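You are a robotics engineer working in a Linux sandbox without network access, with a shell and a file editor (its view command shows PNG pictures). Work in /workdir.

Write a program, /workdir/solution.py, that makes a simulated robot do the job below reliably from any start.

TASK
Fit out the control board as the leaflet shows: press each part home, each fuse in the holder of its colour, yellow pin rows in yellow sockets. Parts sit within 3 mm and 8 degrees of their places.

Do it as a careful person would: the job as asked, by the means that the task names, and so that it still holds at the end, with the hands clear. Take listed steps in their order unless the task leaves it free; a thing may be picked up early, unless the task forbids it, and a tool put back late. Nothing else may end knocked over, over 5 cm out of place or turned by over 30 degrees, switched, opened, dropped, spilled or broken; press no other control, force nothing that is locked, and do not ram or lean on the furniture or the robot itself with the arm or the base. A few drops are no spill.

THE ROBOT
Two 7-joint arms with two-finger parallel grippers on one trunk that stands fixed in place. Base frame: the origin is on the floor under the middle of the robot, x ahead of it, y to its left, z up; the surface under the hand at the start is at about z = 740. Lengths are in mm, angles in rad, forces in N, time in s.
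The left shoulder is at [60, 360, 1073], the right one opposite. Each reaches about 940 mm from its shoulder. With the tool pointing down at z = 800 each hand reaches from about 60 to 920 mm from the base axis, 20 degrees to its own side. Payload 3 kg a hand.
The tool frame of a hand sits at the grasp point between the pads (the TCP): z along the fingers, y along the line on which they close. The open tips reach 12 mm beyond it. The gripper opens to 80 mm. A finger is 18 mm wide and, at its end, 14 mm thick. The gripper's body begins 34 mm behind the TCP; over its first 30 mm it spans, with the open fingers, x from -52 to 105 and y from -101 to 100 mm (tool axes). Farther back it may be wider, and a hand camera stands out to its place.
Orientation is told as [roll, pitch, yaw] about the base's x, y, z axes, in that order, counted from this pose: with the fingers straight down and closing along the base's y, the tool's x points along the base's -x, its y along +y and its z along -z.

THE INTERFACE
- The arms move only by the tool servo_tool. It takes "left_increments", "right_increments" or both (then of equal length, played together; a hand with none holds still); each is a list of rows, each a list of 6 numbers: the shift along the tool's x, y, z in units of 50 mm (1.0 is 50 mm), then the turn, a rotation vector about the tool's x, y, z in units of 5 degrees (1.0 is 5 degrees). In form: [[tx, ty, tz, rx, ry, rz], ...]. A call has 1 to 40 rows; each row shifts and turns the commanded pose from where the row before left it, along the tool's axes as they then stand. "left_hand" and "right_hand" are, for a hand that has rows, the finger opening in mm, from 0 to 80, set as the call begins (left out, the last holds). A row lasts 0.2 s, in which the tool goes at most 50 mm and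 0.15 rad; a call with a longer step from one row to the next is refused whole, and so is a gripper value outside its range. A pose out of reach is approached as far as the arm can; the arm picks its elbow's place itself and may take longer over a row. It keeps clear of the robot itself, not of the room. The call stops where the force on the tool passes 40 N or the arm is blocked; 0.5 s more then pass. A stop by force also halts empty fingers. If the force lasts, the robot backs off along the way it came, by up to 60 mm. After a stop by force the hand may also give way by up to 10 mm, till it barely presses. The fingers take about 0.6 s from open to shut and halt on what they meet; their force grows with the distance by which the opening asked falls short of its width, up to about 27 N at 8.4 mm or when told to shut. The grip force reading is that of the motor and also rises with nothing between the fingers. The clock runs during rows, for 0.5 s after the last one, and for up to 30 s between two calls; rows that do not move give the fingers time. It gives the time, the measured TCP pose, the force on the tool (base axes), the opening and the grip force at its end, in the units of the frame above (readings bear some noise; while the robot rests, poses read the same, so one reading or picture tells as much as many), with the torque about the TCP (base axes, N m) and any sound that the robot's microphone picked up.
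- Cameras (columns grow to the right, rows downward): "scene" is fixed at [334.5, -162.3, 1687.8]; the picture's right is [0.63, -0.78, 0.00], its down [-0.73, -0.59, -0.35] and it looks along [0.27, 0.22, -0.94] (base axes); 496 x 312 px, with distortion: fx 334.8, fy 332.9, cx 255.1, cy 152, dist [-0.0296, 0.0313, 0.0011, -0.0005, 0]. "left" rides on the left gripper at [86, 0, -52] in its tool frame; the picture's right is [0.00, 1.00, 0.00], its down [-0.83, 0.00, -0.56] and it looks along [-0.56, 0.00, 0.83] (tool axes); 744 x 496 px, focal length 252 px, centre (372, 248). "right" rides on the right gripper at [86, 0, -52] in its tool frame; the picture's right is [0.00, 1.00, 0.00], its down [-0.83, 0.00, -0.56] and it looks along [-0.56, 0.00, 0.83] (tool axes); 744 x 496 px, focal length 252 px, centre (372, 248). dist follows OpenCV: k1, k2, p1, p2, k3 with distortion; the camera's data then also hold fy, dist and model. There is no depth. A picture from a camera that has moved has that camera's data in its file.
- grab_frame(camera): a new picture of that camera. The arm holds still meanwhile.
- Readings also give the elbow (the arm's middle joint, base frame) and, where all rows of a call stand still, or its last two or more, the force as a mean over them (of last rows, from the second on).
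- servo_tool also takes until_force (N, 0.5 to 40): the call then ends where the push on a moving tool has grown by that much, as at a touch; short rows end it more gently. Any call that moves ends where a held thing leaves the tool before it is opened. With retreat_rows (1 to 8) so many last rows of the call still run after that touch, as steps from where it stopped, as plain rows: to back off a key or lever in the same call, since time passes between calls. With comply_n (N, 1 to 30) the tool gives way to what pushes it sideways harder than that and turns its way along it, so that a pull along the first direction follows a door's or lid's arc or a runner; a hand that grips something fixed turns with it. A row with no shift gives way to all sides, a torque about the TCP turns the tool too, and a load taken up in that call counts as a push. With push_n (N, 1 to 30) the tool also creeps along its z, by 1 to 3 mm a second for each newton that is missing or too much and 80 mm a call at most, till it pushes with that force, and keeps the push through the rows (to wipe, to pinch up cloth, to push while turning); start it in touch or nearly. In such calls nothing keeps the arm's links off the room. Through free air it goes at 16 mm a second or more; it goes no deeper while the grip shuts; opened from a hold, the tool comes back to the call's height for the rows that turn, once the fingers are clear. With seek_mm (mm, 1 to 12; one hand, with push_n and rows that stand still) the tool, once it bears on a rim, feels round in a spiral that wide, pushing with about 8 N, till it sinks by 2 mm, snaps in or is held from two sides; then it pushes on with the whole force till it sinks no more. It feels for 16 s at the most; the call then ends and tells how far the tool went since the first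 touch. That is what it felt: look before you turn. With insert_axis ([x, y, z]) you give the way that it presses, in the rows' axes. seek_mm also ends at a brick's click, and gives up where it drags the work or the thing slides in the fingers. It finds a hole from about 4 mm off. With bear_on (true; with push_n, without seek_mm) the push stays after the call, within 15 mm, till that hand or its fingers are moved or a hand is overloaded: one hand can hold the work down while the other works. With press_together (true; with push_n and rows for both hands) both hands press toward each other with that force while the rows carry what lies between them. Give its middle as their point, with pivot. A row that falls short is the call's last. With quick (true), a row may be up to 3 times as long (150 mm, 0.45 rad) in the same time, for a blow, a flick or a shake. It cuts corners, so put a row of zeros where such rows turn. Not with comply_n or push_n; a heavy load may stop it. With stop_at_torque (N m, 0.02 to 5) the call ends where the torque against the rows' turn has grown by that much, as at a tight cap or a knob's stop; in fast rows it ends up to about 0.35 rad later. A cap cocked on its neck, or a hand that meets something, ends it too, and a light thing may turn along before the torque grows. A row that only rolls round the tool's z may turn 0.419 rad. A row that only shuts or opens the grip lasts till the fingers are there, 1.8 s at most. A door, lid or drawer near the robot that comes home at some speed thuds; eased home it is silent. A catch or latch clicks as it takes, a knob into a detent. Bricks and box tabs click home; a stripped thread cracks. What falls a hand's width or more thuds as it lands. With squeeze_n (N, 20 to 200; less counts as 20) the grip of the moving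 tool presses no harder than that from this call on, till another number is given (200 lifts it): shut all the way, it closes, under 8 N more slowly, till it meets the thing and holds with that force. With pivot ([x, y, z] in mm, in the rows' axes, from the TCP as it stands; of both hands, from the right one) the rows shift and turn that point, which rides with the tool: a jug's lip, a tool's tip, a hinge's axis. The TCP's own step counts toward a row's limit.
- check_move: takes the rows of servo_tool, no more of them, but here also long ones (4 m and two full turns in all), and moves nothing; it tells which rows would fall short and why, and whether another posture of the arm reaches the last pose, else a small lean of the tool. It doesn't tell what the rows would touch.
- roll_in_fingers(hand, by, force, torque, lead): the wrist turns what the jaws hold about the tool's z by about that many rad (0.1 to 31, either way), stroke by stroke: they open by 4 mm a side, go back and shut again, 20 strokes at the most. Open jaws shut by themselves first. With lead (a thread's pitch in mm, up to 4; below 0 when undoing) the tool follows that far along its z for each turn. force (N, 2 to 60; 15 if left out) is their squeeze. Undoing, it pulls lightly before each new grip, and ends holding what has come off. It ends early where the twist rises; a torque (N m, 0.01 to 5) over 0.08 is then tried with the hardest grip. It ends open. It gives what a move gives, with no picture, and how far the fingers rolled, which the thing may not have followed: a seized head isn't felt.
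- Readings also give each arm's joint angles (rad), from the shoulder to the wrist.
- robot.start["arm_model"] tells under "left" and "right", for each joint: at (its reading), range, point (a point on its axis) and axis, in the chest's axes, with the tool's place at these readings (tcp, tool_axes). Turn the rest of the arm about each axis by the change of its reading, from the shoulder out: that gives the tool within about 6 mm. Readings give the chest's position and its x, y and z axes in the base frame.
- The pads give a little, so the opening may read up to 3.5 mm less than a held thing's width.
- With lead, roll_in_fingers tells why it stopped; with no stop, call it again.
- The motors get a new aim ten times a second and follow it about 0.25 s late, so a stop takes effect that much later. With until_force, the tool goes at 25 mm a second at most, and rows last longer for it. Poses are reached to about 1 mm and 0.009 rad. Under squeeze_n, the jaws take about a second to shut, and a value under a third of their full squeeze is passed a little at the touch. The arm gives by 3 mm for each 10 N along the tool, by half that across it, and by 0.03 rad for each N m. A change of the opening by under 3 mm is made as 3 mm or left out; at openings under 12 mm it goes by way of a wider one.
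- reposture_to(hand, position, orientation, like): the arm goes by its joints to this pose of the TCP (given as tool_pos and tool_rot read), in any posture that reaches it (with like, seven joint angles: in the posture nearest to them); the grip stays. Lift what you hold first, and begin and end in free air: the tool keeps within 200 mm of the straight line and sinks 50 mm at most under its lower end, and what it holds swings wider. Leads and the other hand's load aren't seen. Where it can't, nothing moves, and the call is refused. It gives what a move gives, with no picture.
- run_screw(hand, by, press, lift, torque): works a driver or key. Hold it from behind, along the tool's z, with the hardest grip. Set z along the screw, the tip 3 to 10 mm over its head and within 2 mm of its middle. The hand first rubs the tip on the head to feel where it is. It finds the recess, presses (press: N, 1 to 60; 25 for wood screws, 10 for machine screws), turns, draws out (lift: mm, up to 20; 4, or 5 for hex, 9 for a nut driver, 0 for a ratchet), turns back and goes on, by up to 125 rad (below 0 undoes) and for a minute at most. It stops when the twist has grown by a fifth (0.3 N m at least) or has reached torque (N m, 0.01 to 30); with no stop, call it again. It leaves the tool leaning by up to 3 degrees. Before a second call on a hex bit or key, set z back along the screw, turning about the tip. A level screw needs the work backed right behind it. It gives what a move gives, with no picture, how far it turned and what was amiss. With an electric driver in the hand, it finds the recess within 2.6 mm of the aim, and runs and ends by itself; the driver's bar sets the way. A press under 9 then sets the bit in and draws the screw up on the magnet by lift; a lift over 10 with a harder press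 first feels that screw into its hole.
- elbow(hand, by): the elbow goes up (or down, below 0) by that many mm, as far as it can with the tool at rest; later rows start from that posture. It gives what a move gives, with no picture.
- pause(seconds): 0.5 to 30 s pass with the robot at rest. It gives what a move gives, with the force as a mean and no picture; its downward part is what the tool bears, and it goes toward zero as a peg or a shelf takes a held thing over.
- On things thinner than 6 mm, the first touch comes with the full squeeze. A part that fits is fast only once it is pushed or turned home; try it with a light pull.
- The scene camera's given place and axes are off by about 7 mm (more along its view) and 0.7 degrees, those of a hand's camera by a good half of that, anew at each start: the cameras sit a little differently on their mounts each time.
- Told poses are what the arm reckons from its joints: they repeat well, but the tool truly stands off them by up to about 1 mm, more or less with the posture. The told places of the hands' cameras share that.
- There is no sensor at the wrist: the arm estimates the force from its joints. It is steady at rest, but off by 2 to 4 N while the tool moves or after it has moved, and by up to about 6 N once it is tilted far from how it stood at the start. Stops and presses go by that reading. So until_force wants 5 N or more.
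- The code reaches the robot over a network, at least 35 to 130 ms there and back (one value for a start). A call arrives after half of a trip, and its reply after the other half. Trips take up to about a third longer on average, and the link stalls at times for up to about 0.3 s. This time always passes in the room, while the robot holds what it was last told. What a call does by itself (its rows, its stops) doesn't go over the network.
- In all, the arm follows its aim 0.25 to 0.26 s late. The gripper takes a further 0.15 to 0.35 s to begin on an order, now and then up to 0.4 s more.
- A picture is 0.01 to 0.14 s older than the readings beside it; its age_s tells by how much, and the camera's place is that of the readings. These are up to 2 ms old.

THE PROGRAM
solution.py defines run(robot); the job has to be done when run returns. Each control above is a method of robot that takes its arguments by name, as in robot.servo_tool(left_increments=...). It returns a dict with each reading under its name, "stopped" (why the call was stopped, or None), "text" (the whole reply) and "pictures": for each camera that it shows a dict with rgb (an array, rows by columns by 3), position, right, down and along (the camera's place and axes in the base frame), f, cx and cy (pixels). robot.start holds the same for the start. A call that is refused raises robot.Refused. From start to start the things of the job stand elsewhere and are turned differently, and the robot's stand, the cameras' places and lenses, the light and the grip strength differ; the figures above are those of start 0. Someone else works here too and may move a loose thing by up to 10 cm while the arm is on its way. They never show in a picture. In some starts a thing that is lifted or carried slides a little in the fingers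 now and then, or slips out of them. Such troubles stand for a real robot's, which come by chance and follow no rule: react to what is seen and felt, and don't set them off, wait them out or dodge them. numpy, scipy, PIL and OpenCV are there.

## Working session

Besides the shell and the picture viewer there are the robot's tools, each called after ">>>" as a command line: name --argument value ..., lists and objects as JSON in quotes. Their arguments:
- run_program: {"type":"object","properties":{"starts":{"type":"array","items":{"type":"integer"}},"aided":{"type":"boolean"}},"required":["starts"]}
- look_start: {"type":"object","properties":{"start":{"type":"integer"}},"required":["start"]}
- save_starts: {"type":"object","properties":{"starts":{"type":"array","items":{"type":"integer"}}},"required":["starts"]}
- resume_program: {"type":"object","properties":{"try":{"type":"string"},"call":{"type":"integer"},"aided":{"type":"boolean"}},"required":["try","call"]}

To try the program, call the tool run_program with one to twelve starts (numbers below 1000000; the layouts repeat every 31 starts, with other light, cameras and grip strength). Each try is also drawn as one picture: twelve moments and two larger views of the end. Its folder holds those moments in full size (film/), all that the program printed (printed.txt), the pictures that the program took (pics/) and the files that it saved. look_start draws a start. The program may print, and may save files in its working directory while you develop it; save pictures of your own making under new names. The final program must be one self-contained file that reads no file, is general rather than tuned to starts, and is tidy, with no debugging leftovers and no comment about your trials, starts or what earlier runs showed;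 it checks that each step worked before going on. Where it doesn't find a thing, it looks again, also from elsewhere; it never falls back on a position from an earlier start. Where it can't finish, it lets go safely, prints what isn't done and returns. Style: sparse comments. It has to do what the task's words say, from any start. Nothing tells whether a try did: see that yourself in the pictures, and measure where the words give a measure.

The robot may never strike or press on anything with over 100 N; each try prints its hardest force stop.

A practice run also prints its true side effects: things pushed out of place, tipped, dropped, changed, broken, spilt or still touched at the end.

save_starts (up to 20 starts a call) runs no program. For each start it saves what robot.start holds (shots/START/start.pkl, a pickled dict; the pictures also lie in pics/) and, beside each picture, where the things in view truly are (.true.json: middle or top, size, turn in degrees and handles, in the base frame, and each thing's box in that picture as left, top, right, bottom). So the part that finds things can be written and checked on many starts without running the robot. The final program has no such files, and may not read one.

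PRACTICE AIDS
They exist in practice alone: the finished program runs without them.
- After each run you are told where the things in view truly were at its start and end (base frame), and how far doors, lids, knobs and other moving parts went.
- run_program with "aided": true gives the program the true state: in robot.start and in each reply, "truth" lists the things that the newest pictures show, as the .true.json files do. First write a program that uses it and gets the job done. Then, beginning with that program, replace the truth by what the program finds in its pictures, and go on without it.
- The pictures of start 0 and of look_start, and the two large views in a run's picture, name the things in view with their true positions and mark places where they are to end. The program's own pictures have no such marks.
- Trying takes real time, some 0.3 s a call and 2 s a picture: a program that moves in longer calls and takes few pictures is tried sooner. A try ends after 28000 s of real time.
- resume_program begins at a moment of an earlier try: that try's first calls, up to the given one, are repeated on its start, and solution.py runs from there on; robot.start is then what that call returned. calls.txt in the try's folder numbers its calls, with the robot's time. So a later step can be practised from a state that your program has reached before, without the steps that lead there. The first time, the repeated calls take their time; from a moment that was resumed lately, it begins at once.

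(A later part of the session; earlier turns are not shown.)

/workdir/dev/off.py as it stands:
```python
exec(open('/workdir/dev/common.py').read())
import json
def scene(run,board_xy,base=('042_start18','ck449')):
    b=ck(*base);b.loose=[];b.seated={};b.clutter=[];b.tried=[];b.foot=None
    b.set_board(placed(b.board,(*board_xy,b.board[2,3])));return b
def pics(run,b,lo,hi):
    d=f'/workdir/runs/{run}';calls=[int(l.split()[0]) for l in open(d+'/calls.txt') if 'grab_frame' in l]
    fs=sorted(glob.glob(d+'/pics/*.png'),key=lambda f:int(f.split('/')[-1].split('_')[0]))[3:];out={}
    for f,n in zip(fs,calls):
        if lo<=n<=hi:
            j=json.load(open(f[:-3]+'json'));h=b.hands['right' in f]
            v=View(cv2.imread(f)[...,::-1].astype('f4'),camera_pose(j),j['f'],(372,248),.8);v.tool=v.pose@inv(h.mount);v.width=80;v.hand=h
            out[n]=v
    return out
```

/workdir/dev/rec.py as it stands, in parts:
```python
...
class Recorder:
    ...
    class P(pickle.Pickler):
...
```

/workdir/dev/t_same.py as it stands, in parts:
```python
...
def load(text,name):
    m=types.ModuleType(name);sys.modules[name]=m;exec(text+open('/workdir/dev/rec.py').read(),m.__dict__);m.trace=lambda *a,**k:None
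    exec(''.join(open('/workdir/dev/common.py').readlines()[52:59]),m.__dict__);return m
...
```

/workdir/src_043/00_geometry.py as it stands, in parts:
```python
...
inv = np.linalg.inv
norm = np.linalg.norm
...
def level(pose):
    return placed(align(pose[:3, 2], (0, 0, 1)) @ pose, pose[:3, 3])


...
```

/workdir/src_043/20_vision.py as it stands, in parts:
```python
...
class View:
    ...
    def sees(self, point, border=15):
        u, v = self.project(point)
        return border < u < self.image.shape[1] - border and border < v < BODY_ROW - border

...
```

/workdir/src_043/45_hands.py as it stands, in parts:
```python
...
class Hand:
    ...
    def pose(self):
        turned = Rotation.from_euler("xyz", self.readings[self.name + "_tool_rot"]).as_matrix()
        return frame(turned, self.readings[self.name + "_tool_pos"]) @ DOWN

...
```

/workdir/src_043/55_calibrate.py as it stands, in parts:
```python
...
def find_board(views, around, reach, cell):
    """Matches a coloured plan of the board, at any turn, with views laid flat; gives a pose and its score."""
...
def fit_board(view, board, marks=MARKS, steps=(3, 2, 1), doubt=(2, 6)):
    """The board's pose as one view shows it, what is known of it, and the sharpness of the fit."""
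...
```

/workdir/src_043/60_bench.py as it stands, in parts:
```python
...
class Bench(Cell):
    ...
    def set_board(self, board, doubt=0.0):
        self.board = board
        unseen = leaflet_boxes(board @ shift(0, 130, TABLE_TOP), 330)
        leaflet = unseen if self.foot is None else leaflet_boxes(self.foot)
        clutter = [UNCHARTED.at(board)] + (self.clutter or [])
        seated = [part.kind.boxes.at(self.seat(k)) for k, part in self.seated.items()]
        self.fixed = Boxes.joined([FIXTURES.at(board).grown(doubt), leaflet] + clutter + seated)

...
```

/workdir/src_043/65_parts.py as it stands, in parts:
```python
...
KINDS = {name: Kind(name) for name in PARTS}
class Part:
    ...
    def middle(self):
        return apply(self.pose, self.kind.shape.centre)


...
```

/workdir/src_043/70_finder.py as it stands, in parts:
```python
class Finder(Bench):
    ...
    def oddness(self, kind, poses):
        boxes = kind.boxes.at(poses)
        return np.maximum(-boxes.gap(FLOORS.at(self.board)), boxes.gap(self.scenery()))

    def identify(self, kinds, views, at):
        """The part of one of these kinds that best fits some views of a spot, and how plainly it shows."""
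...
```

View /workdir/runs/043_start23/film.png

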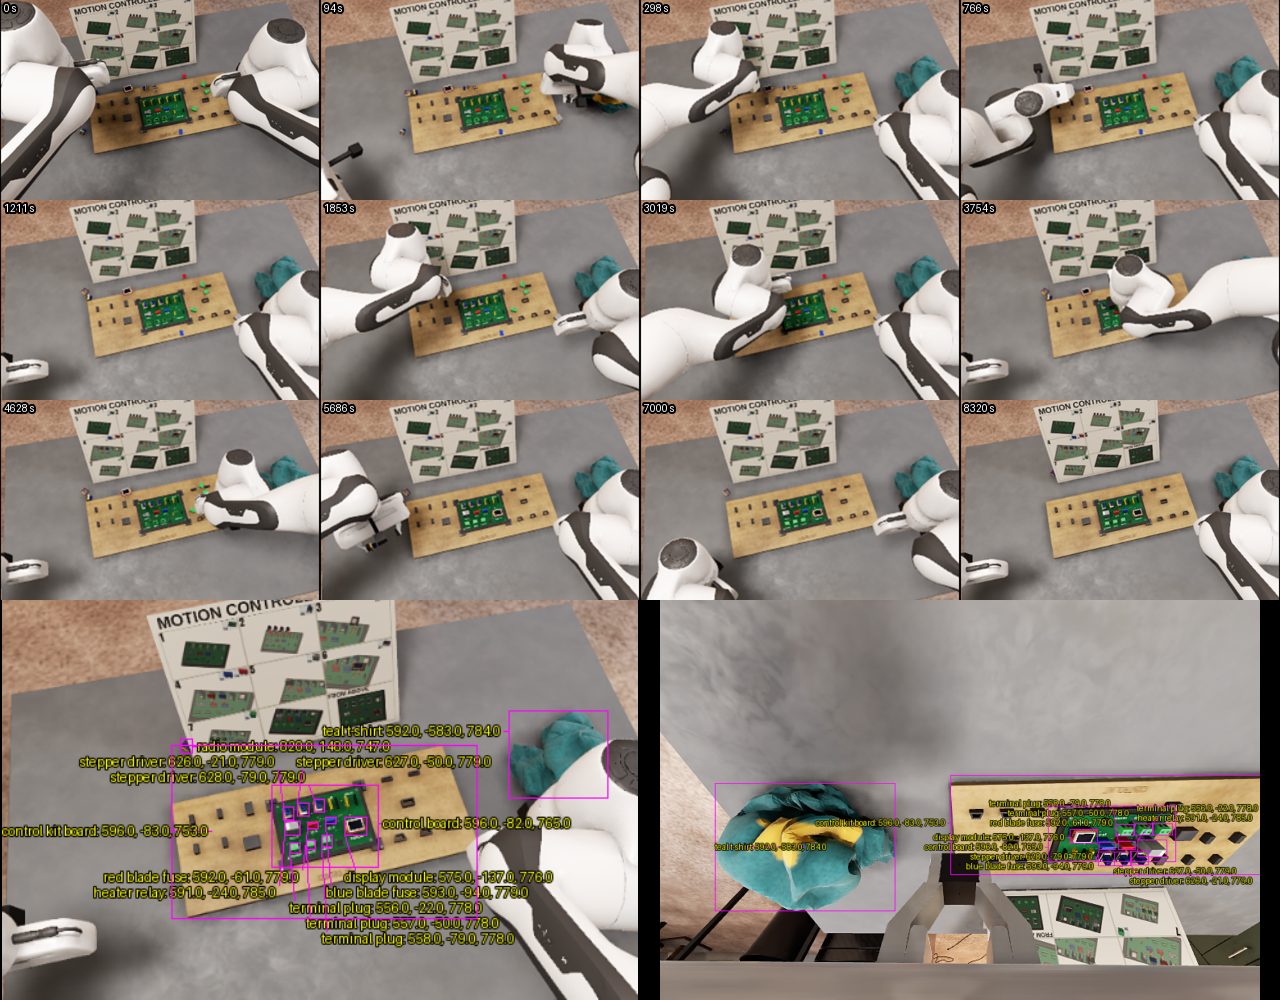

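```bash
cd /workdir && python3 near.py 043_start23 725 175 745 260 100 560 1
```

```text
41
```

View /workdir/v/a.png

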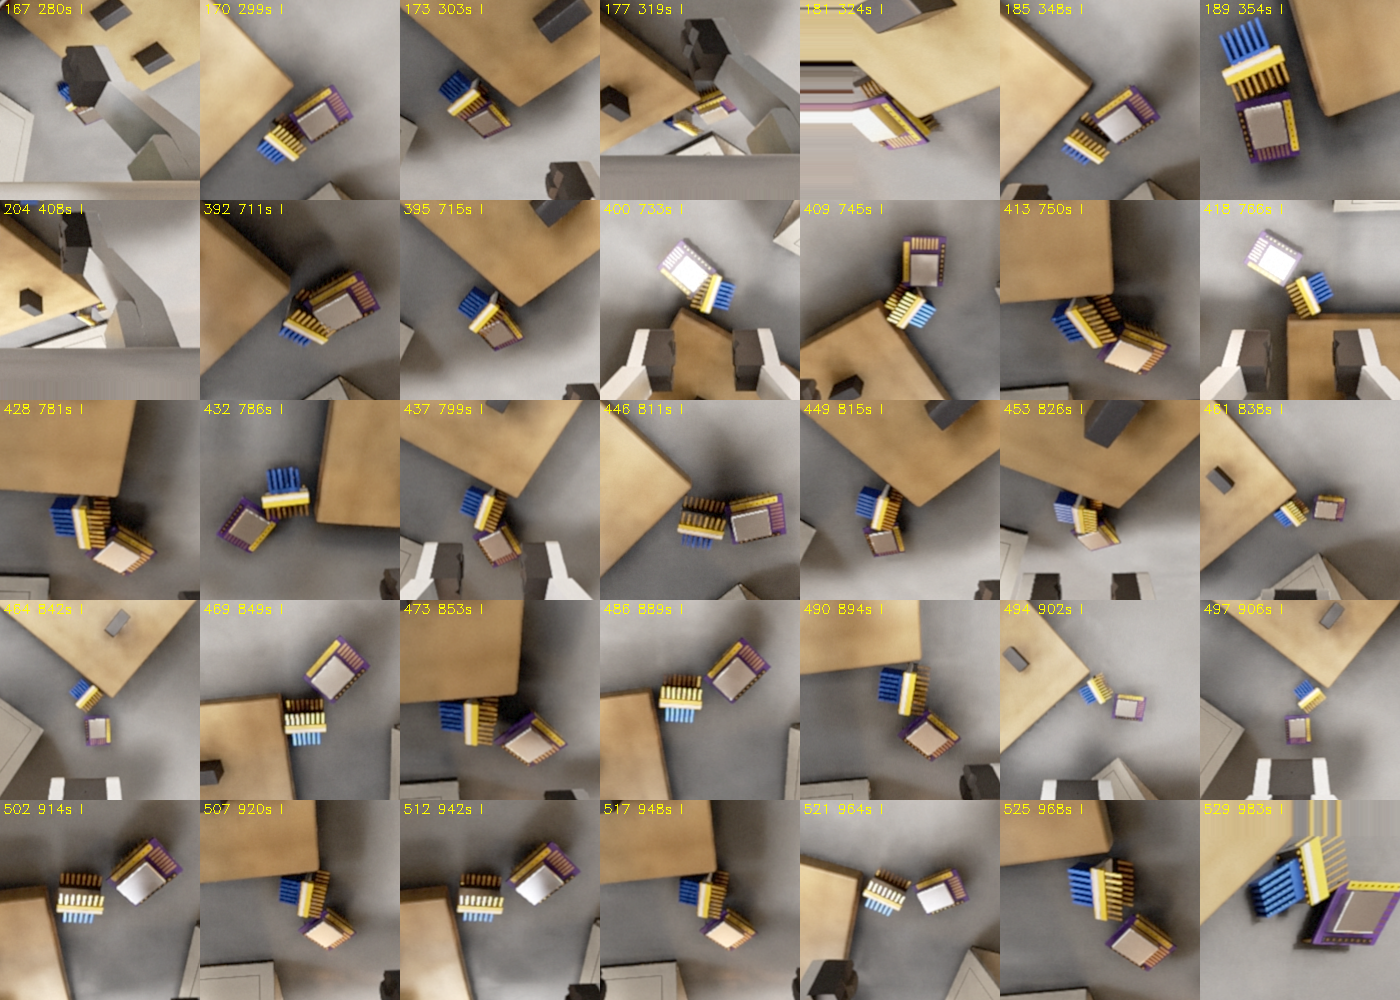

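```bash
cd /workdir && cat dev/t_kit.py; cat dev/t_square.py; cat fuses.py; cat dev/rec.py | head -120
```

```text
exec(open('/workdir/dev/off.py').read())
run=sys.argv[1];xy=tuple(map(float,sys.argv[2:4]));lo,hi=map(int,sys.argv[4:6])
b=scene(run,xy);V=pics(run,b,lo,hi);last=-99;todo=[]
for n,v in V.items():
    if n>last+int(sys.argv[6]) and v.sees(b.board[:3,3],60) and norm(v.pose[:3,3]-b.board[:3,3])<230:todo.append(n);last=n
def one(n):
    v=V[n];B,s=find_board([v],b.board[:3,3],40,2);B,_,sh=fit_board(v,B);return n,dg(log(inv(b.board)@B)),B[:3,3]-b.board[:3,3],sh
with Pool(2) as p:
    for n,d,t,sh in p.map(one,todo):
        if sh>.05:print(n,V[n].hand.name[0],t.round(),round(d[2],1),round(sh,2),end=' | ')
exec(open('/workdir/dev/common.py').read())
import collections
R=collections.defaultdict(list)
for f in sorted(glob.glob('/workdir/runs/039_*/v*_gauge.pkl')+glob.glob('/workdir/runs/042_*/v*_gauge.pkl')):
    d=pickle.load(open(f,'rb'));p=inv(d['views'][0]['tool'])@d['poses'][0];y=p[1,:3];a=abs(y).argmax();w=d['views'][0]['width']
    k=d['kind'][0].split()[-1];c=apply(p,KINDS[d['kind'][0]].shape.centre)
    top=p[2,2]<-.8
    R[k,'xyz'[a],round(w/3)*3,'top' if top else 'other'].append((*np.degrees(y[[1-a if a<2 else 0,2]]),c[1]))
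for k in sorted(R):
    a=np.array(R[k])
    if len(a)>2:print(k,len(a),'yaw,roll,off rms',np.sqrt((a**2).mean(0)).round(2),'p90',np.percentile(abs(a),90,0).round(1),'max',abs(a).max(0).round(1))
import glob,re,sys
for run in sorted(sum((glob.glob(f'runs/{r}_start*') for r in sys.argv[2:]),[])):
    try:L=open(run+'/trace.txt').read().split('\n')
    except:continue
    kind=hand=None;cur=None;out=[]
    for l in L:
        w=l.split()
        if len(w)<2:continue
        if w[1]=='route':kind=' '.join(w[3:5])
        if w[1]=='gauge':hand=w[2]
        if w[1]=='check' and sys.argv[1] in kind:
            v=[re.sub(' +',' ',x.strip()) for x in re.findall(r'\[([^\]]*)\]',l)];cur=[run[5:],w[0],kind[:4],hand[0],'tool',v[2],'true',v[-1],w[-1]];out.append(cur)
        elif w[1]=='check':cur=None
        if w[1]=='push' and cur:
            v=re.findall(r'\[([^\]]*)\]',l);cur.append(f'w{float(w[-1]):.0f}:'+('OK' if w[-2]=='True' else v[2].split()[-1]))
    for c in out:print(*c)


import pickle, time, os, sys
np.set_printoptions(precision=2, suppress=True, linewidth=170, legacy='1.25')
NAME={'stepper driver':'driver','radio module':'radio','display module':'display','red blade fuse':'red fuse','blue blade fuse':'blue fuse','heater relay':'relay','terminal plug':'plug'}
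def dg(v):return np.r_[np.degrees(v[:3]),v[3:6]]


def note(*a):
    with open('trace.txt', 'a') as f: print(*a, file=f)


class Capped(BaseException): pass


CAP = 2100


class Recorder:
    def __init__(s, robot):
        s.r = robot; s.start = robot.start; s.Refused = robot.Refused; s.n = 0; s.truth = robot.start.get('truth'); s.last = robot.start

    def __getattr__(s, name):
        if name.startswith('__'): raise AttributeError(name)
        def f(**k):
            s.n += 1
            if s.n > CAP: raise Capped()
            try: r = getattr(s.r, name)(**k)
            except s.Refused as e:
                s.n -= 1
                with open('log.txt', 'a') as f: f.write(f'-- REFUSED {name} {e}\n')
                raise
            with open('log.txt', 'a') as f:
                short = {a: (np.round(np.sum(v, 0) * (50, 50, 50, 5, 5, 5), 2).tolist(), len(v)) if 'incr' in a else np.round(v, 2).tolist() if isinstance(v, list) else v for a, v in k.items()}
                f.write(f'## {s.n} {name} {short}\n' + r['text'] + '\n')
            if r.get('stopped') and 'until_force' not in k or 'heard' in r['text'] and 'snap' not in r['text']: note(s.n, '!!', name, r.get('stopped'), [l for l in r['text'].splitlines() if 'heard' in l])
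            s.truth = r.get('truth') or s.truth; s.last = r
            return r
        return f


def checkpoint(b, name):
    class P(pickle.Pickler):
        def persistent_id(s, o):
            if isinstance(o, Recorder): return 'R'
            if isinstance(o, Kind): return 'K' + o.name
            if isinstance(o, type) and globals().get(o.__name__) is o and o.__module__ == Kind.__module__: return 'G' + o.__name__
    with open(name + '.pkl', 'wb') as f: P(f, 2).dump([(type(o), o.__dict__) for o in [b]][0] if 0 else b)


def restore(R, path):
    class U(pickle.Unpickler):
        def persistent_load(s, i): return R if i == 'R' else KINDS[i[1:]] if i[0] == 'K' else globals()[i[1:]]
    b = U(open(path, 'rb')).load()
    b.hands[0].readings.update(R.start)
    for h in b.hands: h.showings = []
    for key, v in dict(inspected=[np.zeros(3)], empty=[], surveys=1, unsure=set()).items(): b.__dict__.setdefault(key, v)
    for p in b.loose: p.__dict__.setdefault('lead', 0)
    return b


def picture(views, things, name, at, size=70, sc=4):
    out = []
    for v in views:
        u = v.project(at).astype(int); lo = u - size
        im = np.pad(v.image, ((300, 300), (300, 300), (0, 0)))[lo[1] + 300:lo[1] + 300 + 2 * size, lo[0] + 300:lo[0] + 300 + 2 * size]
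        if im.shape[:2] != (2 * size,) * 2: continue
        im = cv2.resize(np.clip(255 * (np.maximum(im, 0) / 255) ** .8, 0, 255).astype('u1')[..., ::-1], None, fx=sc, fy=sc, interpolation=cv2.INTER_CUBIC)
        for shape, pose in things:
            uv = (v.project(apply(pose, shape.verts)) - lo) * sc - .5; eye = apply(inv(pose), v.pose[:3, 3])
            lab = np.zeros(im.shape[:2], np.uint16)
            for k in shape.order(eye): cv2.fillConvexPoly(lab, uv[shape.faces[k]].round().astype('i4'), int(k) + 1)
            e = np.zeros(lab.shape, bool); e[1:] |= lab[1:] != lab[:-1]; e[:, 1:] |= lab[:, 1:] != lab[:, :-1]
            im[e] = im[e] * .45 + np.array([140, 0, 140])
        out.append(im)
    if out: cv2.imwrite(name + '.png', np.hstack(out))


TRACE = {'n': 0, 'R': None, 'pics': True}


def trace(tag, *a, views=None, things=(), at=None):
    R = TRACE['R']; n = R.n if R else 0; err = []; t = None
    if R and R.truth and views and tag not in ('seat', 'risen'):
        shape, pose = things[0]; c = apply(pose, shape.centre) - TRACE.get('off', 0)
        t = min((t for t in R.truth if t['name'] in NAME), key=lambda t: norm(t['centre'] - c), default=None)
        if t and norm(t['centre'] - c) < 15:
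            d = t['centre'] - c; s = unit(c - views[0].pose[:3, 3]); y = views[0].pose[:3, 0]
            err = ['| true', np.round([d @ s, d @ y, d @ np.cross(s, y)], 1), round(t['tilt'] - np.degrees(np.arccos(pose[2, 2].clip(-1, 1))), 1)]
    if tag == 'TROUBLE' and not isinstance(a[0], Trouble): import traceback; note(traceback.format_exc())
    note(n, tag, *[round(float(x), 2) if isinstance(x, (float, np.floating)) else x for x in a], *err)
    if views and TRACE['pics']:
        at = apply(things[0][1], things[0][0].centre) if at is None else at
        if tag != 'prior': picture(views, things, f'p{n:04d}_{tag}', at, 60, 3)
        kind = [k for k, v in KINDS.items() if v.shape is things[0][0]]
        with open(f'v{n:04d}_{tag}.pkl', 'wb') as f:
            pickle.dump(dict(views=[dict(im=v.image.astype('f2') if tag not in ('prior', 'seat') else None, pose=v.pose, f=v.focal, blur=v.blur, tool=v.tool, width=v.width) for v in views],
                             poses=[p for _, p in things], kind=kind, truth=t, off=TRACE.get('off'), args=[x for x in a if not isinstance(x, Exception)]), f)


def resume(robot, path, n):
    R = TRACE['R'] = Recorder(robot); R.n = n
    return R, restore(R, path)
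```

```bash
cd /workdir && export OMP_NUM_THREADS=1 && cat > dev/t_23.py <<'E'
exec(open('/workdir/dev/off.py').read())
b=scene('043_start23',(600,-72));V=pics('043_start23',b,300,620)
def brd(ns):
    for n in ns:
        v=V[n];B,s=find_board([v],b.board[:3,3],40,2);B,_,sh=fit_board(v,B);print(n,B[:3,3].round(1),np.degrees(np.arctan2(B[1,0],B[0,0])).round(1),round(sh,2))
        if sh>.1:return level(B)
near=[n for n,v in V.items() if v.sees(b.board[:3,3],60) and norm(v.pose[:3,3]-b.board[:3,3])<260];print(near)
old=brd([n for n in near if n<370][::-1]);new=brd([n for n in near if n>500])
for name,B in (('old',old),('new',new)):
    b.set_board(B)
    for ns in ((469,473),(486,490),(502,507),(512,517)):
        vs=[V[n] for n in ns]
        for v in vs:v.things=[]
        for kind,at in (('driver',(715,175,750)),('radio',(735,195,750))):
            at=np.array(at,float)
            p,s=b.identify([KINDS[kind]],vs,at);print(name,ns,kind,p.middle.round(1),round(s,2),b.oddness(p.kind,p.pose).round(1))
E
time python3 dev/t_23.py
```

```text
[302, 314, 324, 335, 356, 363, 377, 552, 568, 594, 598, 610]
363 [605.  -92.1 764.2] -89.5 0.45
552 [601.  -90.5 763.1] -87.8 0.42
old (469, 473) driver [727.1 162.6 748.5] 0.37 -1.9
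old (469, 473) radio [744.8 188.  744.5] 0.71 -0.0
old (486, 490) driver [716.3 177.2 748.3] 0.64 5.0
old (486, 490) radio [743.7 188.5 747.8] 0.65 -2.9
old (502, 507) driver [716.3 176.8 747.6] 0.0 5.0
old (502, 507) radio [743.4 189.1 748.6] 0.68 -3.6
old (512, 517) driver [716.1 177.1 747.9] 0.0 5.2
old (512, 517) radio [743.2 189.4 748.8] 0.54 -3.7
new (469, 473) driver [727.2 162.4 748. ] 0.35 -2.7
new (469, 473) radio [744.8 188.  746.7] 0.72 -3.0
new (486, 490) driver [715.9 176.4 748.4] 0.79 -2.2
new (486, 490) radio [743.7 188.5 747.8] 0.64 -4.0
new (502, 507) driver [716.4 175.2 747.6] 0.4 -2.4
new (502, 507) radio [743.3 189.1 748.6] 0.66 -4.5
new (512, 517) driver [716.3 177.  747.6] 0.2 -2.9
new (512, 517) radio [743.9 188.9 748. ] 0.35 -2.3
real	1m13.396s
user	1m12.584s
sys	0m0.712s
```

```bash
cd /workdir && cat > dev/t_23b.py <<'E'
import sys,glob,json,cv2,numpy as np
d=f'/workdir/runs/043_start23'
calls=[int(l.split()[0]) for l in open(d+'/calls.txt') if 'grab_frame' in l]
fs=sorted(glob.glob(d+'/pics/*.png'),key=lambda f:int(f.split('/')[-1].split('_')[0]))[3:];out=[]
L=[(n,f) for n,f in zip(calls,fs) if n>1400 and 'left' in f];print(len(L))
for n,f in L[::2][:36]:
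    im=cv2.imread(f)[150:400,212:532];im=cv2.resize((255*(im/255)**.7).astype('u1'),(240,188))
    cv2.putText(im,f'{n}',(3,13),0,.45,(0,255,255),1);out.append(im)
while len(out)%6:out.append(0*out[0])
cv2.imwrite('/workdir/v/a.png',np.vstack([np.hstack(out[i:i+6]) for i in range(0,len(out),6)]))
E
python3 dev/t_23b.py
```

```text
320
```

View /workdir/v/a.png

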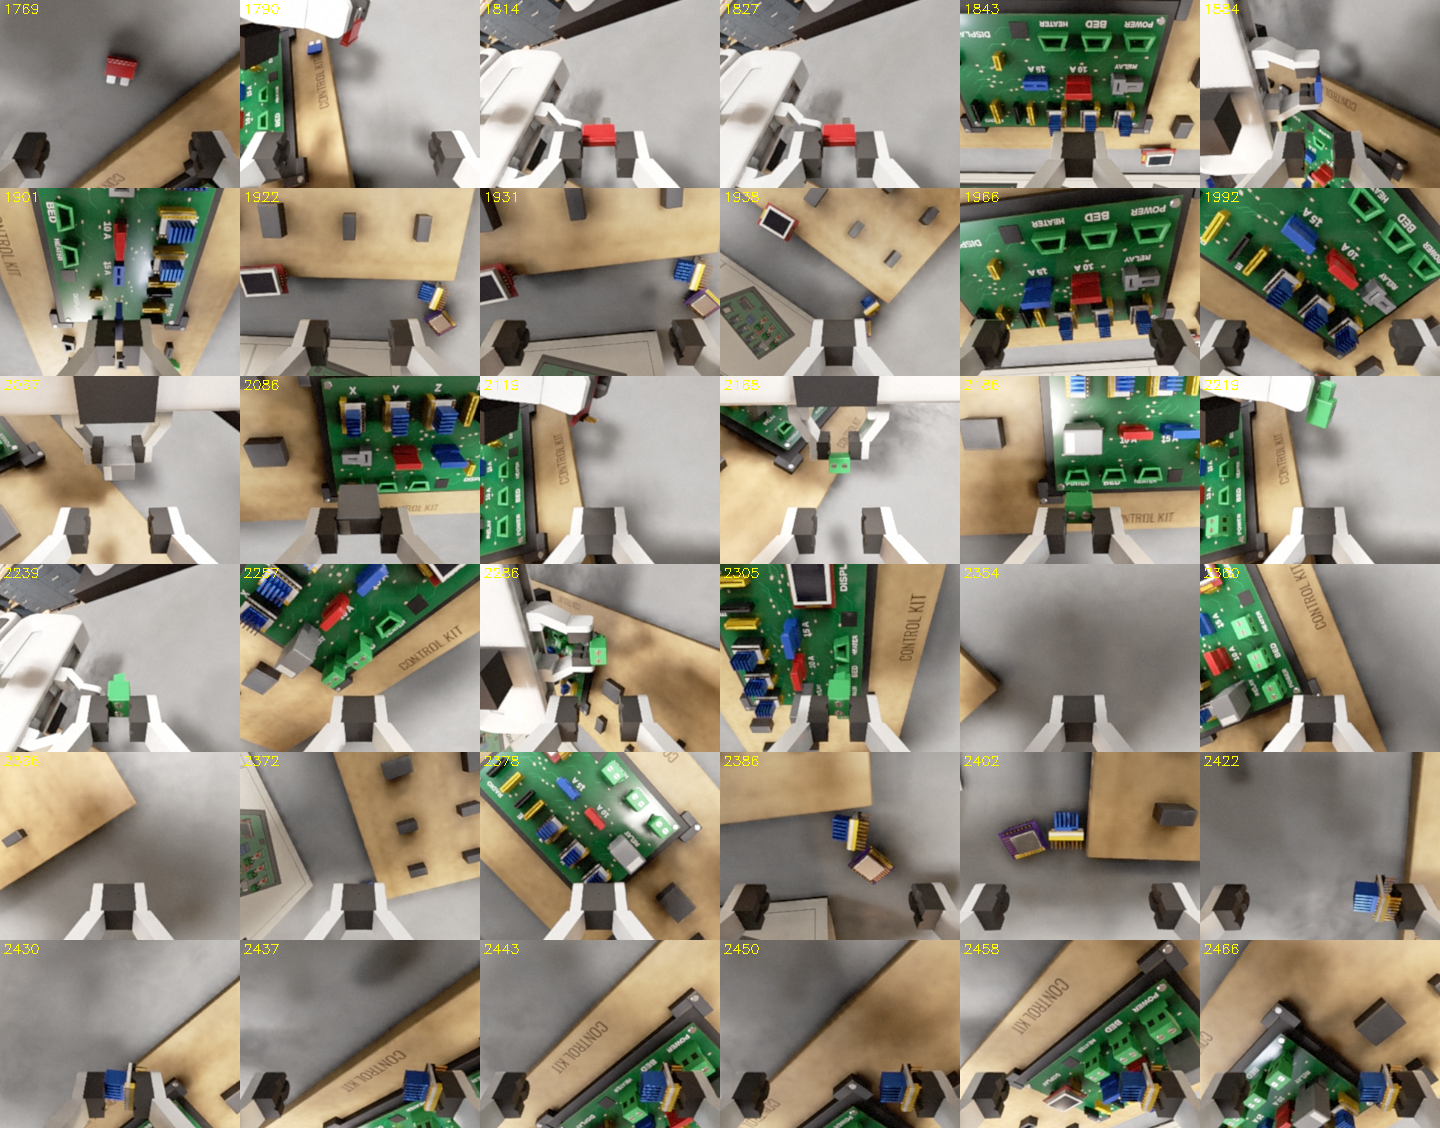

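```bash
cd /workdir && export OMP_NUM_THREADS=1 && cat > dev/t_square2.py <<'E'
exec(open('/workdir/dev/common.py').read())
import collections
R=collections.defaultdict(list)
for f in sorted(glob.glob('/workdir/runs/039_*/v*_check.pkl')+glob.glob('/workdir/runs/042_*/v*_check.pkl')):
    d=pickle.load(open(f,'rb'));t=d['truth']
    if not t:continue
    tool=d['views'][0]['tool'];P=d['poses'][0];p=inv(tool)@P;y=p[1,:3];a=abs(y).argmax();w=d['views'][0]['width']
    k=d['kind'][0].split()[-1]
    ya=lambda v:np.degrees(np.arctan2(v[1],v[0]))
    wrap=lambda x:(x+45)%90-45
    R[k,'xyz'[a],round(w/3)*3].append((wrap(ya(P[:3,0])-ya(tool[:3,1])),wrap(t['yaw']-ya(tool[:3,1])),wrap(t['yaw']-ya(P[:3,0])),t['tilt'],np.degrees(np.arcsin(tool[2,1])),f.split('/')[-2][4:]+f[-15:-10]))
print(t)
for k in sorted(R):
    a=np.array([r[:5] for r in R[k]])
    print(k,len(a),'est-tool,true-tool,true-est,tilt,toolroll rms',np.sqrt((a**2).mean(0)).round(2))
    if k[0] in('fuse',) and k[2]<9:
        for r in R[k]:print('   ',np.round(r[:5],1),r[5])
E
python3 dev/t_square2.py
```

```text
{'name': 'terminal plug', 'centre': [561.0, -88.0, 811.0], 'size': [15.0, 12.0, 22.0], 'yaw': -90.0, 'tilt': 1, 'foot_top_z': [800.0, 822.0]}
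('display', 'x', 30) 1 est-tool,true-tool,true-est,tilt,toolroll rms [0.01 0.56 0.55 0.   3.89]
('display', 'x', 36) 7 est-tool,true-tool,true-est,tilt,toolroll rms [0.28 0.27 0.38 1.65 0.69]
('display', 'y', 21) 3 est-tool,true-tool,true-est,tilt,toolroll rms [0.34 0.32 0.3  1.   0.99]
('display', 'y', 24) 9 est-tool,true-tool,true-est,tilt,toolroll rms [0.46 0.32 0.56 0.82 0.73]
('driver', 'x', 9) 14 est-tool,true-tool,true-est,tilt,toolroll rms [0.37 0.35 0.42 0.89 0.75]
('driver', 'y', 12) 71 est-tool,true-tool,true-est,tilt,toolroll rms [0.8  0.38 0.8  0.86 0.66]
('driver', 'y', 18) 1 est-tool,true-tool,true-est,tilt,toolroll rms [0.27 0.28 0.01 1.   0.22]
('fuse', 'x', 18) 12 est-tool,true-tool,true-est,tilt,toolroll rms [0.98 0.65 0.72 2.29 1.2 ]
('fuse', 'y', 3) 33 est-tool,true-tool,true-est,tilt,toolroll rms [2.18 0.36 2.16 1.45 1.6 ]
    [-0.1 -0.4 -0.2  2.   0.3] start10v0752
    [ 0.5 -0.2 -0.7  2.   1.7] start10v0814
    [-2.5  0.1  2.6  1.  -0.7] start12v0647
    [-3.4 -0.4  3.   2.  -0.2] start12v0710
    [-3.9  0.   3.9  2.  -2.4] start12v0752
    [-3.2  0.1  3.3  2.  -3.6] start12v0797
    [ 0.8 -0.4 -1.2  1.   1.8] start14v0621
    [-0.4  0.2  0.6  2.  -1.6] start14v0679
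    [ 1.8  0.1 -1.7  1.   1. ] start17v0730
    [ 0.5 -0.4 -0.9  0.  -1. ] start3v0704
    [ 3.  -0.2 -3.2  1.   1.5] start3v0763
    [-3.4 -0.5  2.9  2.  -2.1] start4v1023
    [-0.5  0.3  0.8  1.  -3.2] start5v0602
    [ 0.4 -0.1 -0.5  1.  -0.7] start5v0665
    [-0.1 -0.2 -0.1  2.  -0. ] start6v0806
    [ 2.9 -0.2 -3.1  1.   1. ] start7v1049
    [ 0.5 -0.6 -1.1  1.  -0.5] start0v0806
    [-0.8 -0.8 -0.   0.   0.4] start1v0582
    [-0.8  0.3  1.1  1.   0.5] start1v0671
    [ 1.1 -0.  -1.2  1.  -1. ] start11v0728
    [-2.7 -0.3  2.4  2.  -1.7] start15v0702
    [-3.   0.6  3.6  2.  -1.3] start15v0755
    [-2.9 -0.4  2.5  2.  -0.9] start15v0831
    [-0.7 -0.5  0.2  1.   0.9] start15v0912
    [-3.9  0.1  4.   1.   3.1] start18v0764
    [-0.7  0.3  1.   1.   0. ] start19v0591
    [-1.6  0.   1.6  1.  -2.9] start19v0654
    [ 0.4  0.1 -0.3  1.   0.4] start2v0640
    [ 0.9 -0.4 -1.4  0.  -1.7] start20v0687
    [-2.8 -0.   2.8  1.   0.9] start8v1064
    [-3.  -0.5  2.4  2.   0.5] start8v1101
    [-3.5 -0.1  3.4  1.   1.1] start8v1140
    [-2.  -0.8  1.2  2.   2. ] start8v1228
('fuse', 'y', 6) 1 est-tool,true-tool,true-est,tilt,toolroll rms [0.96 0.04 1.   3.   1.81]
    [ 1.  -0.  -1.   3.  -1.8] start16v0672
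('plug', 'x', 15) 18 est-tool,true-tool,true-est,tilt,toolroll rms [0.68 0.36 0.72 0.91 0.98]
('plug', 'y', 12) 44 est-tool,true-tool,true-est,tilt,toolroll rms [1.53 0.29 1.57 1.08 1.12]
('radio', 'y', 24) 19 est-tool,true-tool,true-est,tilt,toolroll rms [0.55 0.46 0.5  0.92 0.86]
('relay', 'x', 21) 14 est-tool,true-tool,true-est,tilt,toolroll rms [1.11 0.42 1.02 2.02 1.2 ]
('relay', 'y', 15) 8 est-tool,true-tool,true-est,tilt,toolroll rms [0.74 0.46 0.94 1.17 0.85]
```

```bash
cd /workdir && export OMP_NUM_THREADS=1 && python3 dev/t_square.py; cat dev/t_held.py; cat dev/common.py | head -80; cat src/00_geometry.py | sed -n 1,110p
```

```text
('display', 'x', 36, 'other') 3 yaw,roll,off rms [0.14 0.45 0.24] p90 [0.2 0.6 0.3] max [0.2 0.8 0.4]
('display', 'x', 36, 'top') 9 yaw,roll,off rms [0.32 0.52 0.34] p90 [0.4 0.7 0.5] max [0.6 1.1 0.6]
('display', 'y', 21, 'top') 3 yaw,roll,off rms [0.26 1.12 0.31] p90 [0.4 1.4 0.4] max [0.4 1.5 0.4]
('display', 'y', 24, 'top') 9 yaw,roll,off rms [0.42 0.71 0.15] p90 [0.6 1.  0.2] max [0.7 1.1 0.3]
('driver', 'x', 9, 'top') 14 yaw,roll,off rms [0.32 0.78 0.21] p90 [0.6 1.4 0.3] max [0.6 1.7 0.4]
('driver', 'x', 15, 'other') 10 yaw,roll,off rms [0.51 1.32 0.31] p90 [0.7 2.2 0.5] max [0.9 2.6 0.7]
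('driver', 'y', 12, 'top') 72 yaw,roll,off rms [0.5  0.64 0.23] p90 [0.7 1.1 0.4] max [1.8 1.5 0.4]
('driver', 'y', 18, 'other') 13 yaw,roll,off rms [0.63 0.93 0.34] p90 [0.7 1.6 0.7] max [1.7 1.7 0.7]
('driver', 'y', 21, 'other') 66 yaw,roll,off rms [0.61 1.36 0.27] p90 [1.1 2.4 0.4] max [1.6 3.8 0.8]
('fuse', 'x', 18, 'other') 68 yaw,roll,off rms [0.69 1.19 0.22] p90 [1.1 2.  0.3] max [2.  3.3 0.8]
('fuse', 'x', 18, 'top') 12 yaw,roll,off rms [0.98 1.16 0.19] p90 [1.7 1.5 0.3] max [2.  2.9 0.4]
('fuse', 'y', 3, 'top') 35 yaw,roll,off rms [2.25 1.57 0.36] p90 [3.5 2.7 0.6] max [4.  3.4 0.8]
('plug', 'x', 15, 'other') 81 yaw,roll,off rms [0.81 1.49 0.27] p90 [1.3 2.4 0.5] max [1.9 4.2 0.7]
('plug', 'x', 15, 'top') 18 yaw,roll,off rms [0.78 0.91 0.26] p90 [1.2 1.1 0.4] max [1.7 3.  0.7]
('plug', 'y', 12, 'other') 7 yaw,roll,off rms [1.08 1.37 0.27] p90 [1.8 1.9 0.4] max [2.1 2.4 0.6]
('plug', 'y', 12, 'top') 43 yaw,roll,off rms [1.81 1.11 0.27] p90 [2.7 1.5 0.4] max [3.4 2.7 0.5]
('radio', 'x', 21, 'other') 8 yaw,roll,off rms [0.57 0.63 0.43] p90 [0.8 1.  0.6] max [0.9 1.  0.7]
('radio', 'y', 24, 'top') 19 yaw,roll,off rms [0.53 0.91 0.18] p90 [0.7 1.3 0.2] max [1.6 2.7 0.4]
('relay', 'x', 21, 'other') 15 yaw,roll,off rms [0.88 1.54 0.26] p90 [1.3 2.1 0.4] max [2.  3.  0.7]
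('relay', 'x', 21, 'top') 14 yaw,roll,off rms [1.38 1.17 0.48] p90 [2.  2.  0.8] max [2.6 2.4 1. ]
('relay', 'y', 15, 'other') 4 yaw,roll,off rms [0.6  1.92 0.21] p90 [0.8 2.8 0.3] max [1.  3.7 0.3]
('relay', 'y', 15, 'top') 8 yaw,roll,off rms [0.73 0.91 0.33] p90 [1.2 1.3 0.5] max [1.5 1.4 0.6]
exec(open('/workdir/dev/common.py').read())
import collections
def one(f):
    vs,kind,pose,t,args=load_v(f);rng=np.random.default_rng(int(f.split('/')[-1][1:5]));tool=vs[0].tool;t0=time.time()
    part=Part(kind,inv(tool)@pose,100);m=shift(*part.middle);out=[]
    for size in(0,1):
        d=rng.uniform(-1,1,3)*(5,5,25)*size
        seen=measure_held(part.at(m@shift(d[0],0,d[1])@turn(y=d[2])@inv(m)@part.pose),vs);p=tool@seen.pose
        e=t['centre']-apply(p,kind.shape.centre);dt=t['tilt']-np.degrees(np.arccos(p[2,2]));dy=(t['yaw']-np.degrees(np.arctan2(p[1,0],p[0,0]))+90*(3-len(kind.twins)))%(180*(3-len(kind.twins)))-90*(3-len(kind.twins))
        out.append((norm(e),dt,dy,seen.lead,*plainness(seen.at(p),vs,[])))
    return f.split('/')[-2][9:]+':'+f.split('/')[-1][1:5],kind.name,np.array(out),time.time()-t0
c=collections.Counter();fs=[]
for f in sorted(glob.glob(f'/workdir/runs/{sys.argv[1]}_*/v*_gauge.pkl')):
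    k=pickle.load(open(f,'rb'))['kind'][0];run=f.split('/')[-2];c[k,run]+=1
    if c[k,run]<=2:fs.append(f)
with Pool(2) as p:res=sorted(p.map(one,fs),key=lambda r:r[1])
for k in KINDS:
    a=np.array([r[2] for r in res if r[1]==k]);print(k,len(a),'median',np.median(abs(a[:,0]),0),'min lead/sharp/gain',a[:,0,3:].min(0))
for r in res:
    if (abs(r[2][:,:2])>(1.8,4)).any() or (abs(r[2][:,2])>100).any():print(r[0],r[1],*r[2].round(2))
print(np.mean([r[3] for r in res])/2)
import pickle,time,sys,glob,os,re
from multiprocessing import Pool
for _f in sorted(glob.glob('/workdir/src/*.py')):exec(compile(open(_f).read(),_f,'exec'))
np.set_printoptions(precision=2,suppress=True,linewidth=170)
def dg(v):return np.r_[np.degrees(v[:3]),v[3:6]]
def show(ps,pose,sc=3):
    out=[]
    for p in ps:
        if p.empty:continue
        p.compare(pose)
        if p.area<3:continue
        im=p.image;m=p.miss.reshape(im.shape)
        out.append(cv2.resize(np.clip(np.vstack([im,im-m,128+2*m]),0,255).astype('u1')[...,::-1],None,fx=sc,fy=sc,interpolation=cv2.INTER_CUBIC))
    return hcat(out)
def hcat(out):
    h=max(o.shape[0] for o in out)
    return np.hstack([np.pad(o,((0,h-len(o)),(0,2),(0,0))) for o in out])
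def vcat(out):
    h=max(o.shape[1] for o in out)
    return np.vstack([np.pad(o,((0,2),(0,h-o.shape[1]),(0,0))) for o in out])
NAME={'stepper driver':'driver','radio module':'radio','display module':'display','red blade fuse':'red fuse','blue blade fuse':'blue fuse','heater relay':'relay','terminal plug':'plug'}
MODELS='/workdir/src/15_models.py'
def literals(text,a,b):
    i,j=text.index(a),text.index(b)
    return [m for m in re.finditer(r'(?<![\w.])\d+\.\d+',text) if i<=m.start()<j and m.group() not in('2.54','6.35','8.89','16.51')]
def tune(a,b,cost,refit,rounds=5,h=.3,skip=()):
    """tunes the float literals of the models file between the texts a and b"""
    global _one
    text=open(MODELS).read();ms=[m for k,m in enumerate(literals(text,a,b)) if k not in skip];x=np.array([float(m.group()) for m in ms]);x0=x.copy()
    def made(x):
        t=text
        for m,v in list(zip(ms,x))[::-1]:t=t[:m.start()]+(repr(round(float(v),2)) if v>=0 else '(%r)'%round(float(v),2))+t[m.end():]
        return t
    def _one(k):
        c=[]
        for e in(-h,h):
            y=x.copy();y[k]+=e;exec(made(y),globals());c.append(cost())
        cur=c[0]+c[1]-2*c0
        return np.clip((c[0]-c[1])/2/cur*h,-.6,.6) if cur>0 else .4*np.sign(c[0]-c[1])*(abs(c[0]-c[1])>1e-3*c0)
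    for it in range(rounds):
        exec(made(x),globals());refit();c0=cost();print(round(c0),end=' ',flush=True)
        with Pool(2) as pool:x=x+.7*np.array(pool.map(_one,range(len(x))))
    exec(made(x),globals());refit();open(MODELS,'w').write(made(x));print(round(cost()),[(a,round(float(b),2)) for a,b in zip(x0.tolist(),x) if abs(a-b)>.08])
exec(open('/workdir/dev/rec.py').read())
import json
def ck(run,name):
    class R:start={}
    return restore(R,f'/workdir/runs/{run}/{name}.pkl')
def shot(run,n,b,width):
    f=glob.glob(f'/workdir/runs/{run}/pics/{n:03d}_*.png')[0];d=json.load(open(f[:-3]+'json'));h=b.hands['right' in f]
    d['rgb']=cv2.imread(f)[...,::-1];h.readings[h.name+'_gripper_width']=width
    return h.look(d)
def load_v(f):
    d=pickle.load(open(f,'rb'));vs=[]
    for v in d['views']:
        w=View(v['im'].astype('f4'),v['pose'],v['f'],(372,248),v['blur']);w.tool,w.width=v['tool'],v['width']
        w.things=[(s,w.tool@l) for s,l in fingers(w.width)];vs.append(w)
    if len(vs)>1:vs[1].things+=vs[0].things
    return vs,KINDS[d['kind'][0]],d['poses'][0],d['truth'],d['args']
def run_views(run,b,lo=0,hi=99999):
    """{call: View} of a run's pictures, with the mounts of checkpoint b"""
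    fs=sorted(glob.glob(f'/workdir/runs/{run}/pics/*.png'),key=lambda f:int(f.split('/')[-1].split('_')[0]))[3:]
    rd={};out={};k=0
    for l in open(f'/workdir/runs/{run}/log.txt'):
        m=re.match(r'(\w+_(tool_pos|tool_rot|gripper_width)): (.*)',l)
        if m:rd[m[1]]=eval(m[3])
        m=re.match(r"## (\d+) grab_frame \{'camera': '(\w+)'",l)
        if m:
            f=fs[k];k+=1;n=int(m[1]);assert m[2] in f
            if lo<=n<=hi and m[2]!='scene':
                h=b.hands[m[2]=='right'];d=json.load(open(f[:-3]+'json'));d['rgb']=cv2.imread(f)[...,::-1]
                old=dict(h.readings);h.readings.update(rd);out[n]=h.look(d);h.readings.update(old)
    return out
def cks(run):
    return sorted(int(f.split('/ck')[-1][:-4]) for f in glob.glob(f'/workdir/runs/{run}/ck*.pkl'))
"""Fits out the control board: finds each part, turns it upright between the hands and presses it home."""
from functools import cached_property
from itertools import product

import cv2
import numpy as np
from numpy.lib.stride_tricks import sliding_window_view
from scipy.ndimage import maximum_filter
from scipy.optimize import least_squares
from scipy.sparse.csgraph import shortest_path
from scipy.spatial import ConvexHull
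from scipy.spatial.transform import Rotation

HANDS = ("left", "right")
inv = np.linalg.inv
norm = np.linalg.norm


class Trouble(Exception):
    """A step did not work."""


class NoWay(Trouble):
    """A move is not possible, and was not made."""


class Lost(Trouble):
    """A part is not where it was thought to be."""

    def __init__(self, kind, at, fell=False):
        super().__init__(f"the {kind.name} {'slipped out' if fell else 'is not to be had'} at {at.round()}")
        self.kind, self.at, self.fell = kind, at, fell


# ---------------------------------------------------------------- geometry

def frame(rot=None, at=(0, 0, 0)):
    pose = np.eye(4)
    if rot is not None:
        pose[:3, :3] = rot
    pose[:3, 3] = at
    return pose


def shift(x=0.0, y=0.0, z=0.0):
    return frame(at=(x, y, z))


def turn(x=0.0, y=0.0, z=0.0):
    """A turn by a rotation vector given in degrees."""
    return exp(np.r_[np.radians([x, y, z]), 0, 0, 0])


def exp(step):
    return frame(cv2.Rodrigues(np.array(step[:3], float))[0], step[3:6])


def log(pose):
    return np.r_[Rotation.from_matrix(pose[:3, :3]).as_rotvec(), pose[:3, 3]]


def apart(a, b):
    """Distance in mm and angle in degrees between two poses."""
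    d = log(inv(a) @ b)
    return norm(d[3:]), np.degrees(norm(d[:3]))


def apply(pose, points):
    return np.asarray(points, float) @ pose[:3, :3].T + pose[:3, 3]


def placed(pose, at):
    return frame(pose[:3, :3], at)


def between(a, b, share):
    d = log(inv(a) @ b) * share
    return a @ exp(d)


def unit(v):
    return np.asarray(v, float) / norm(v)


def align(a, b):
    """The least turn that takes direction a to direction b."""
    return frame(Rotation.align_vectors([b], [a])[0].as_matrix())


def level(pose):
    return placed(align(pose[:3, 2], (0, 0, 1)) @ pose, pose[:3, 3])


def stiffness(degrees, mm):
    """Information matrix of a pose known to so many degrees and mm about and along its axes."""
    return np.diag(np.r_[np.radians(np.broadcast_to(degrees, 3)), np.broadcast_to(mm, 3)] ** -2.0)


def carry(pose):
    """Maps a small step of frame A, in its own axes, to that of the frame at A @ pose."""
    rot, at = pose[:3, :3], pose[:3, 3]
    out = np.zeros((6, 6))
    out[:3, :3] = out[3:, 3:] = rot.T
    out[3:, :3] = -rot.T @ np.cross(np.eye(3), at)
    return out


DOWN = turn(y=180)
```

```bash
cd /workdir && python3 fuses.py fuse 039 042 | cut -c1-150; grep -n "fuse" src/15_models.py
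```

```text
039_start10 752 red  l tool -0.52 -0.65 20.91 true 0.3 -0.6 0.3 1.5 w4:OK
039_start10 814 blue l tool 0.05 -0.83 20.61 true 0.3 -0.4 0.3 1.5 w4:OK
039_start12 647 red  l tool 2.11 -0.06 21.6 true 0.3 -0.6 1.2 0.1 w4:OK
039_start12 710 blue l tool 1.51 -0.13 23.66 true 0.2 -0.2 1.4 1.4 w4:-0.16
039_start12 752 blue l tool 1.86 -0.4 19.36 true 0.1 -0.7 1.8 1.4 w4:5.05 w4:4.55
039_start12 797 blue l tool 1.69 -0.56 19.21 true 0.4 -1.2 0.7 1.3 w4:OK
039_start14 621 red  l tool -0.87 -0.36 21.44 true -0.5 -0.6 0.9 0.5 w4:OK
039_start14 679 blue l tool 8.65 -0.32 16.36 true -0.5 0.4 -0.3 1.8 w4:OK
039_start17 664 red  l tool -0.08 -4.96 19.89 true -0.4 -0.4 0.9 2.8 w18:OK
039_start17 730 blue l tool -0.85 -0.53 21.98 true 0.1 -0.8 0.4 0.3 w4:OK
039_start3 704 red  l tool 0.08 0.03 21.99 true -0.4 -0.6 0.5 -0.2 w4:OK
039_start3 763 blue r tool -3.88 -0.76 22.11 true -0.3 -0.1 -0.6 0.7 w4:0.39
039_start4 960 red  l tool -0.45 -5.49 19.87 true 0.3 -0.5 0.3 2.2 w18:OK
039_start4 1023 blue l tool -2.22 1.17 25.24 true 0.3 0.3 0.8 1.4 w4:-0.76
039_start5 602 red  l tool 1.15 -0.56 20.33 true -0.6 0. -0.4 0.7 w4:OK
039_start5 665 blue l tool 0.99 -0.07 21.96 true -0.4 -0.4 -0.6 0.8 w4:OK
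039_start6 709 red  l tool 0.16 4.06 20.85 true -0.5 0.3 1. 1.0 w18:OK
039_start6 806 blue r tool -1.06 -0.19 21.34 true -0.2 0. 0.2 1.9 w4:OK
039_start7 630 red  l tool -0.45 -4.64 20.5 true -0.3 -0.4 -0.9 0.9 w18:OK
039_start7 1049 blue r tool 2.12 0.74 24.54 true 0.1 -0. -0.3 0.6 w4:-1.37
042_start0 669 red  l tool -0.31 -5.27 19.4 true 1.2 0.1 -0.2 1.0 w18:OK
042_start0 806 blue l tool 0.56 0.32 21.42 true 0.9 -0.5 0.5 0.4 w4:OK
042_start1 582 red  r tool -0.34 -0.05 22.28 true -0.4 -0.3 -0.3 -0.6 w4:OK
042_start1 671 blue r tool -0.39 0.01 21.58 true -0.5 0.3 0.5 -0.1 w4:OK
042_start11 663 red  l tool -0.08 5.54 20.64 true -1. 0.1 -0.6 0.7 w18:OK
042_start11 728 blue l tool 0.79 0.1 21.67 true -0.1 -0.9 1. 0.3 w4:OK
042_start15 619 red  l tool -0.5 5.22 19.47 true 0.7 0.3 0.5 0.7 w18:OK
042_start15 702 blue l tool -0.46 0.1 20.94 true 0.3 -0.3 0.4 1.6 w4:3.08 w4:4.68 w4:3.38
042_start15 755 blue l tool -0.08 0.28 18.32 true 0.6 0.4 1.5 1.4 w4:6.18 w4:7.58 w4:6.08 w4:5.98 w4:7.38
042_start15 831 blue l tool -0.45 0.2 18.53 true 0.3 0.6 0.6 1.4 w4:3.99
042_start15 912 blue l tool 0.39 0.54 21.06 true 0.7 0.2 0.4 -0.0 w4:OK
042_start16 588 red  l tool -0.11 2.27 19.5 true -0. -0.1 0. 1.6 w18:OK
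042_start16 672 blue r tool -6.96 0.15 18.92 true 0. 0. 0.8 2.9 w4:1.45
042_start18 704 red  l tool 0.75 -2.07 21.52 true 0.9 0.5 0.2 1.3 w18:OK
042_start18 764 blue r tool -0.2 0.54 21.91 true -0.9 -0.1 1. 0.1 w4:2.51
042_start19 591 red  r tool -0.75 -0.03 20.55 true -0.4 0.4 -0.5 0.1 w4:OK
042_start19 654 blue l tool 0.92 -0.67 20.56 true -0. -0.4 1. 0.8 w4:OK
042_start2 577 red  r tool 0.07 3.79 21.73 true -0.4 -0.3 0.9 1.8 w18:OK
042_start2 640 blue l tool 0.15 0.21 20.66 true 0.6 0.2 1.1 0.6 w4:OK
042_start20 547 red  r tool 0.12 -5.26 20.04 true -0.2 -0.5 1.2 2.8 w18:OK
042_start20 687 blue l tool 0.47 0.04 22.49 true -0.5 -0.2 0.2 -0.5 w4:OK
042_start8 819 red  l tool -0.06 -5.55 20.54 true 2.2 0.5 0. 2.6 w18:OK
042_start8 1064 blue r tool -2.08 0.12 20.12 true -0.9 0.9 0.2 0.8 w4:4.11
042_start8 1101 blue r tool -2.2 0.29 19.68 true -1.2 0.4 -0.1 1.8 w4:4.06
042_start8 1140 blue r tool -2. 0.08 19.57 true -0.4 0.5 0.2 0.7 w4:4.88 w4:4.48
042_start8 1228 blue r tool -1.3 -0.25 21.25 true -0.7 0.4 -0.3 1.8 w4:OK
33:def fuse(paint, lip=9.71):
82:PARTS = {"driver": driver(), "radio": radio(), "red fuse": fuse("red"), "blue fuse": fuse("blue"), "relay": relay(),
88:    ("red fuse", holder("red"), (-21.17, -2.65, HOLDER)), ("blue fuse", holder("blue"), (11.84, -2.75, HOLDER)),
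```

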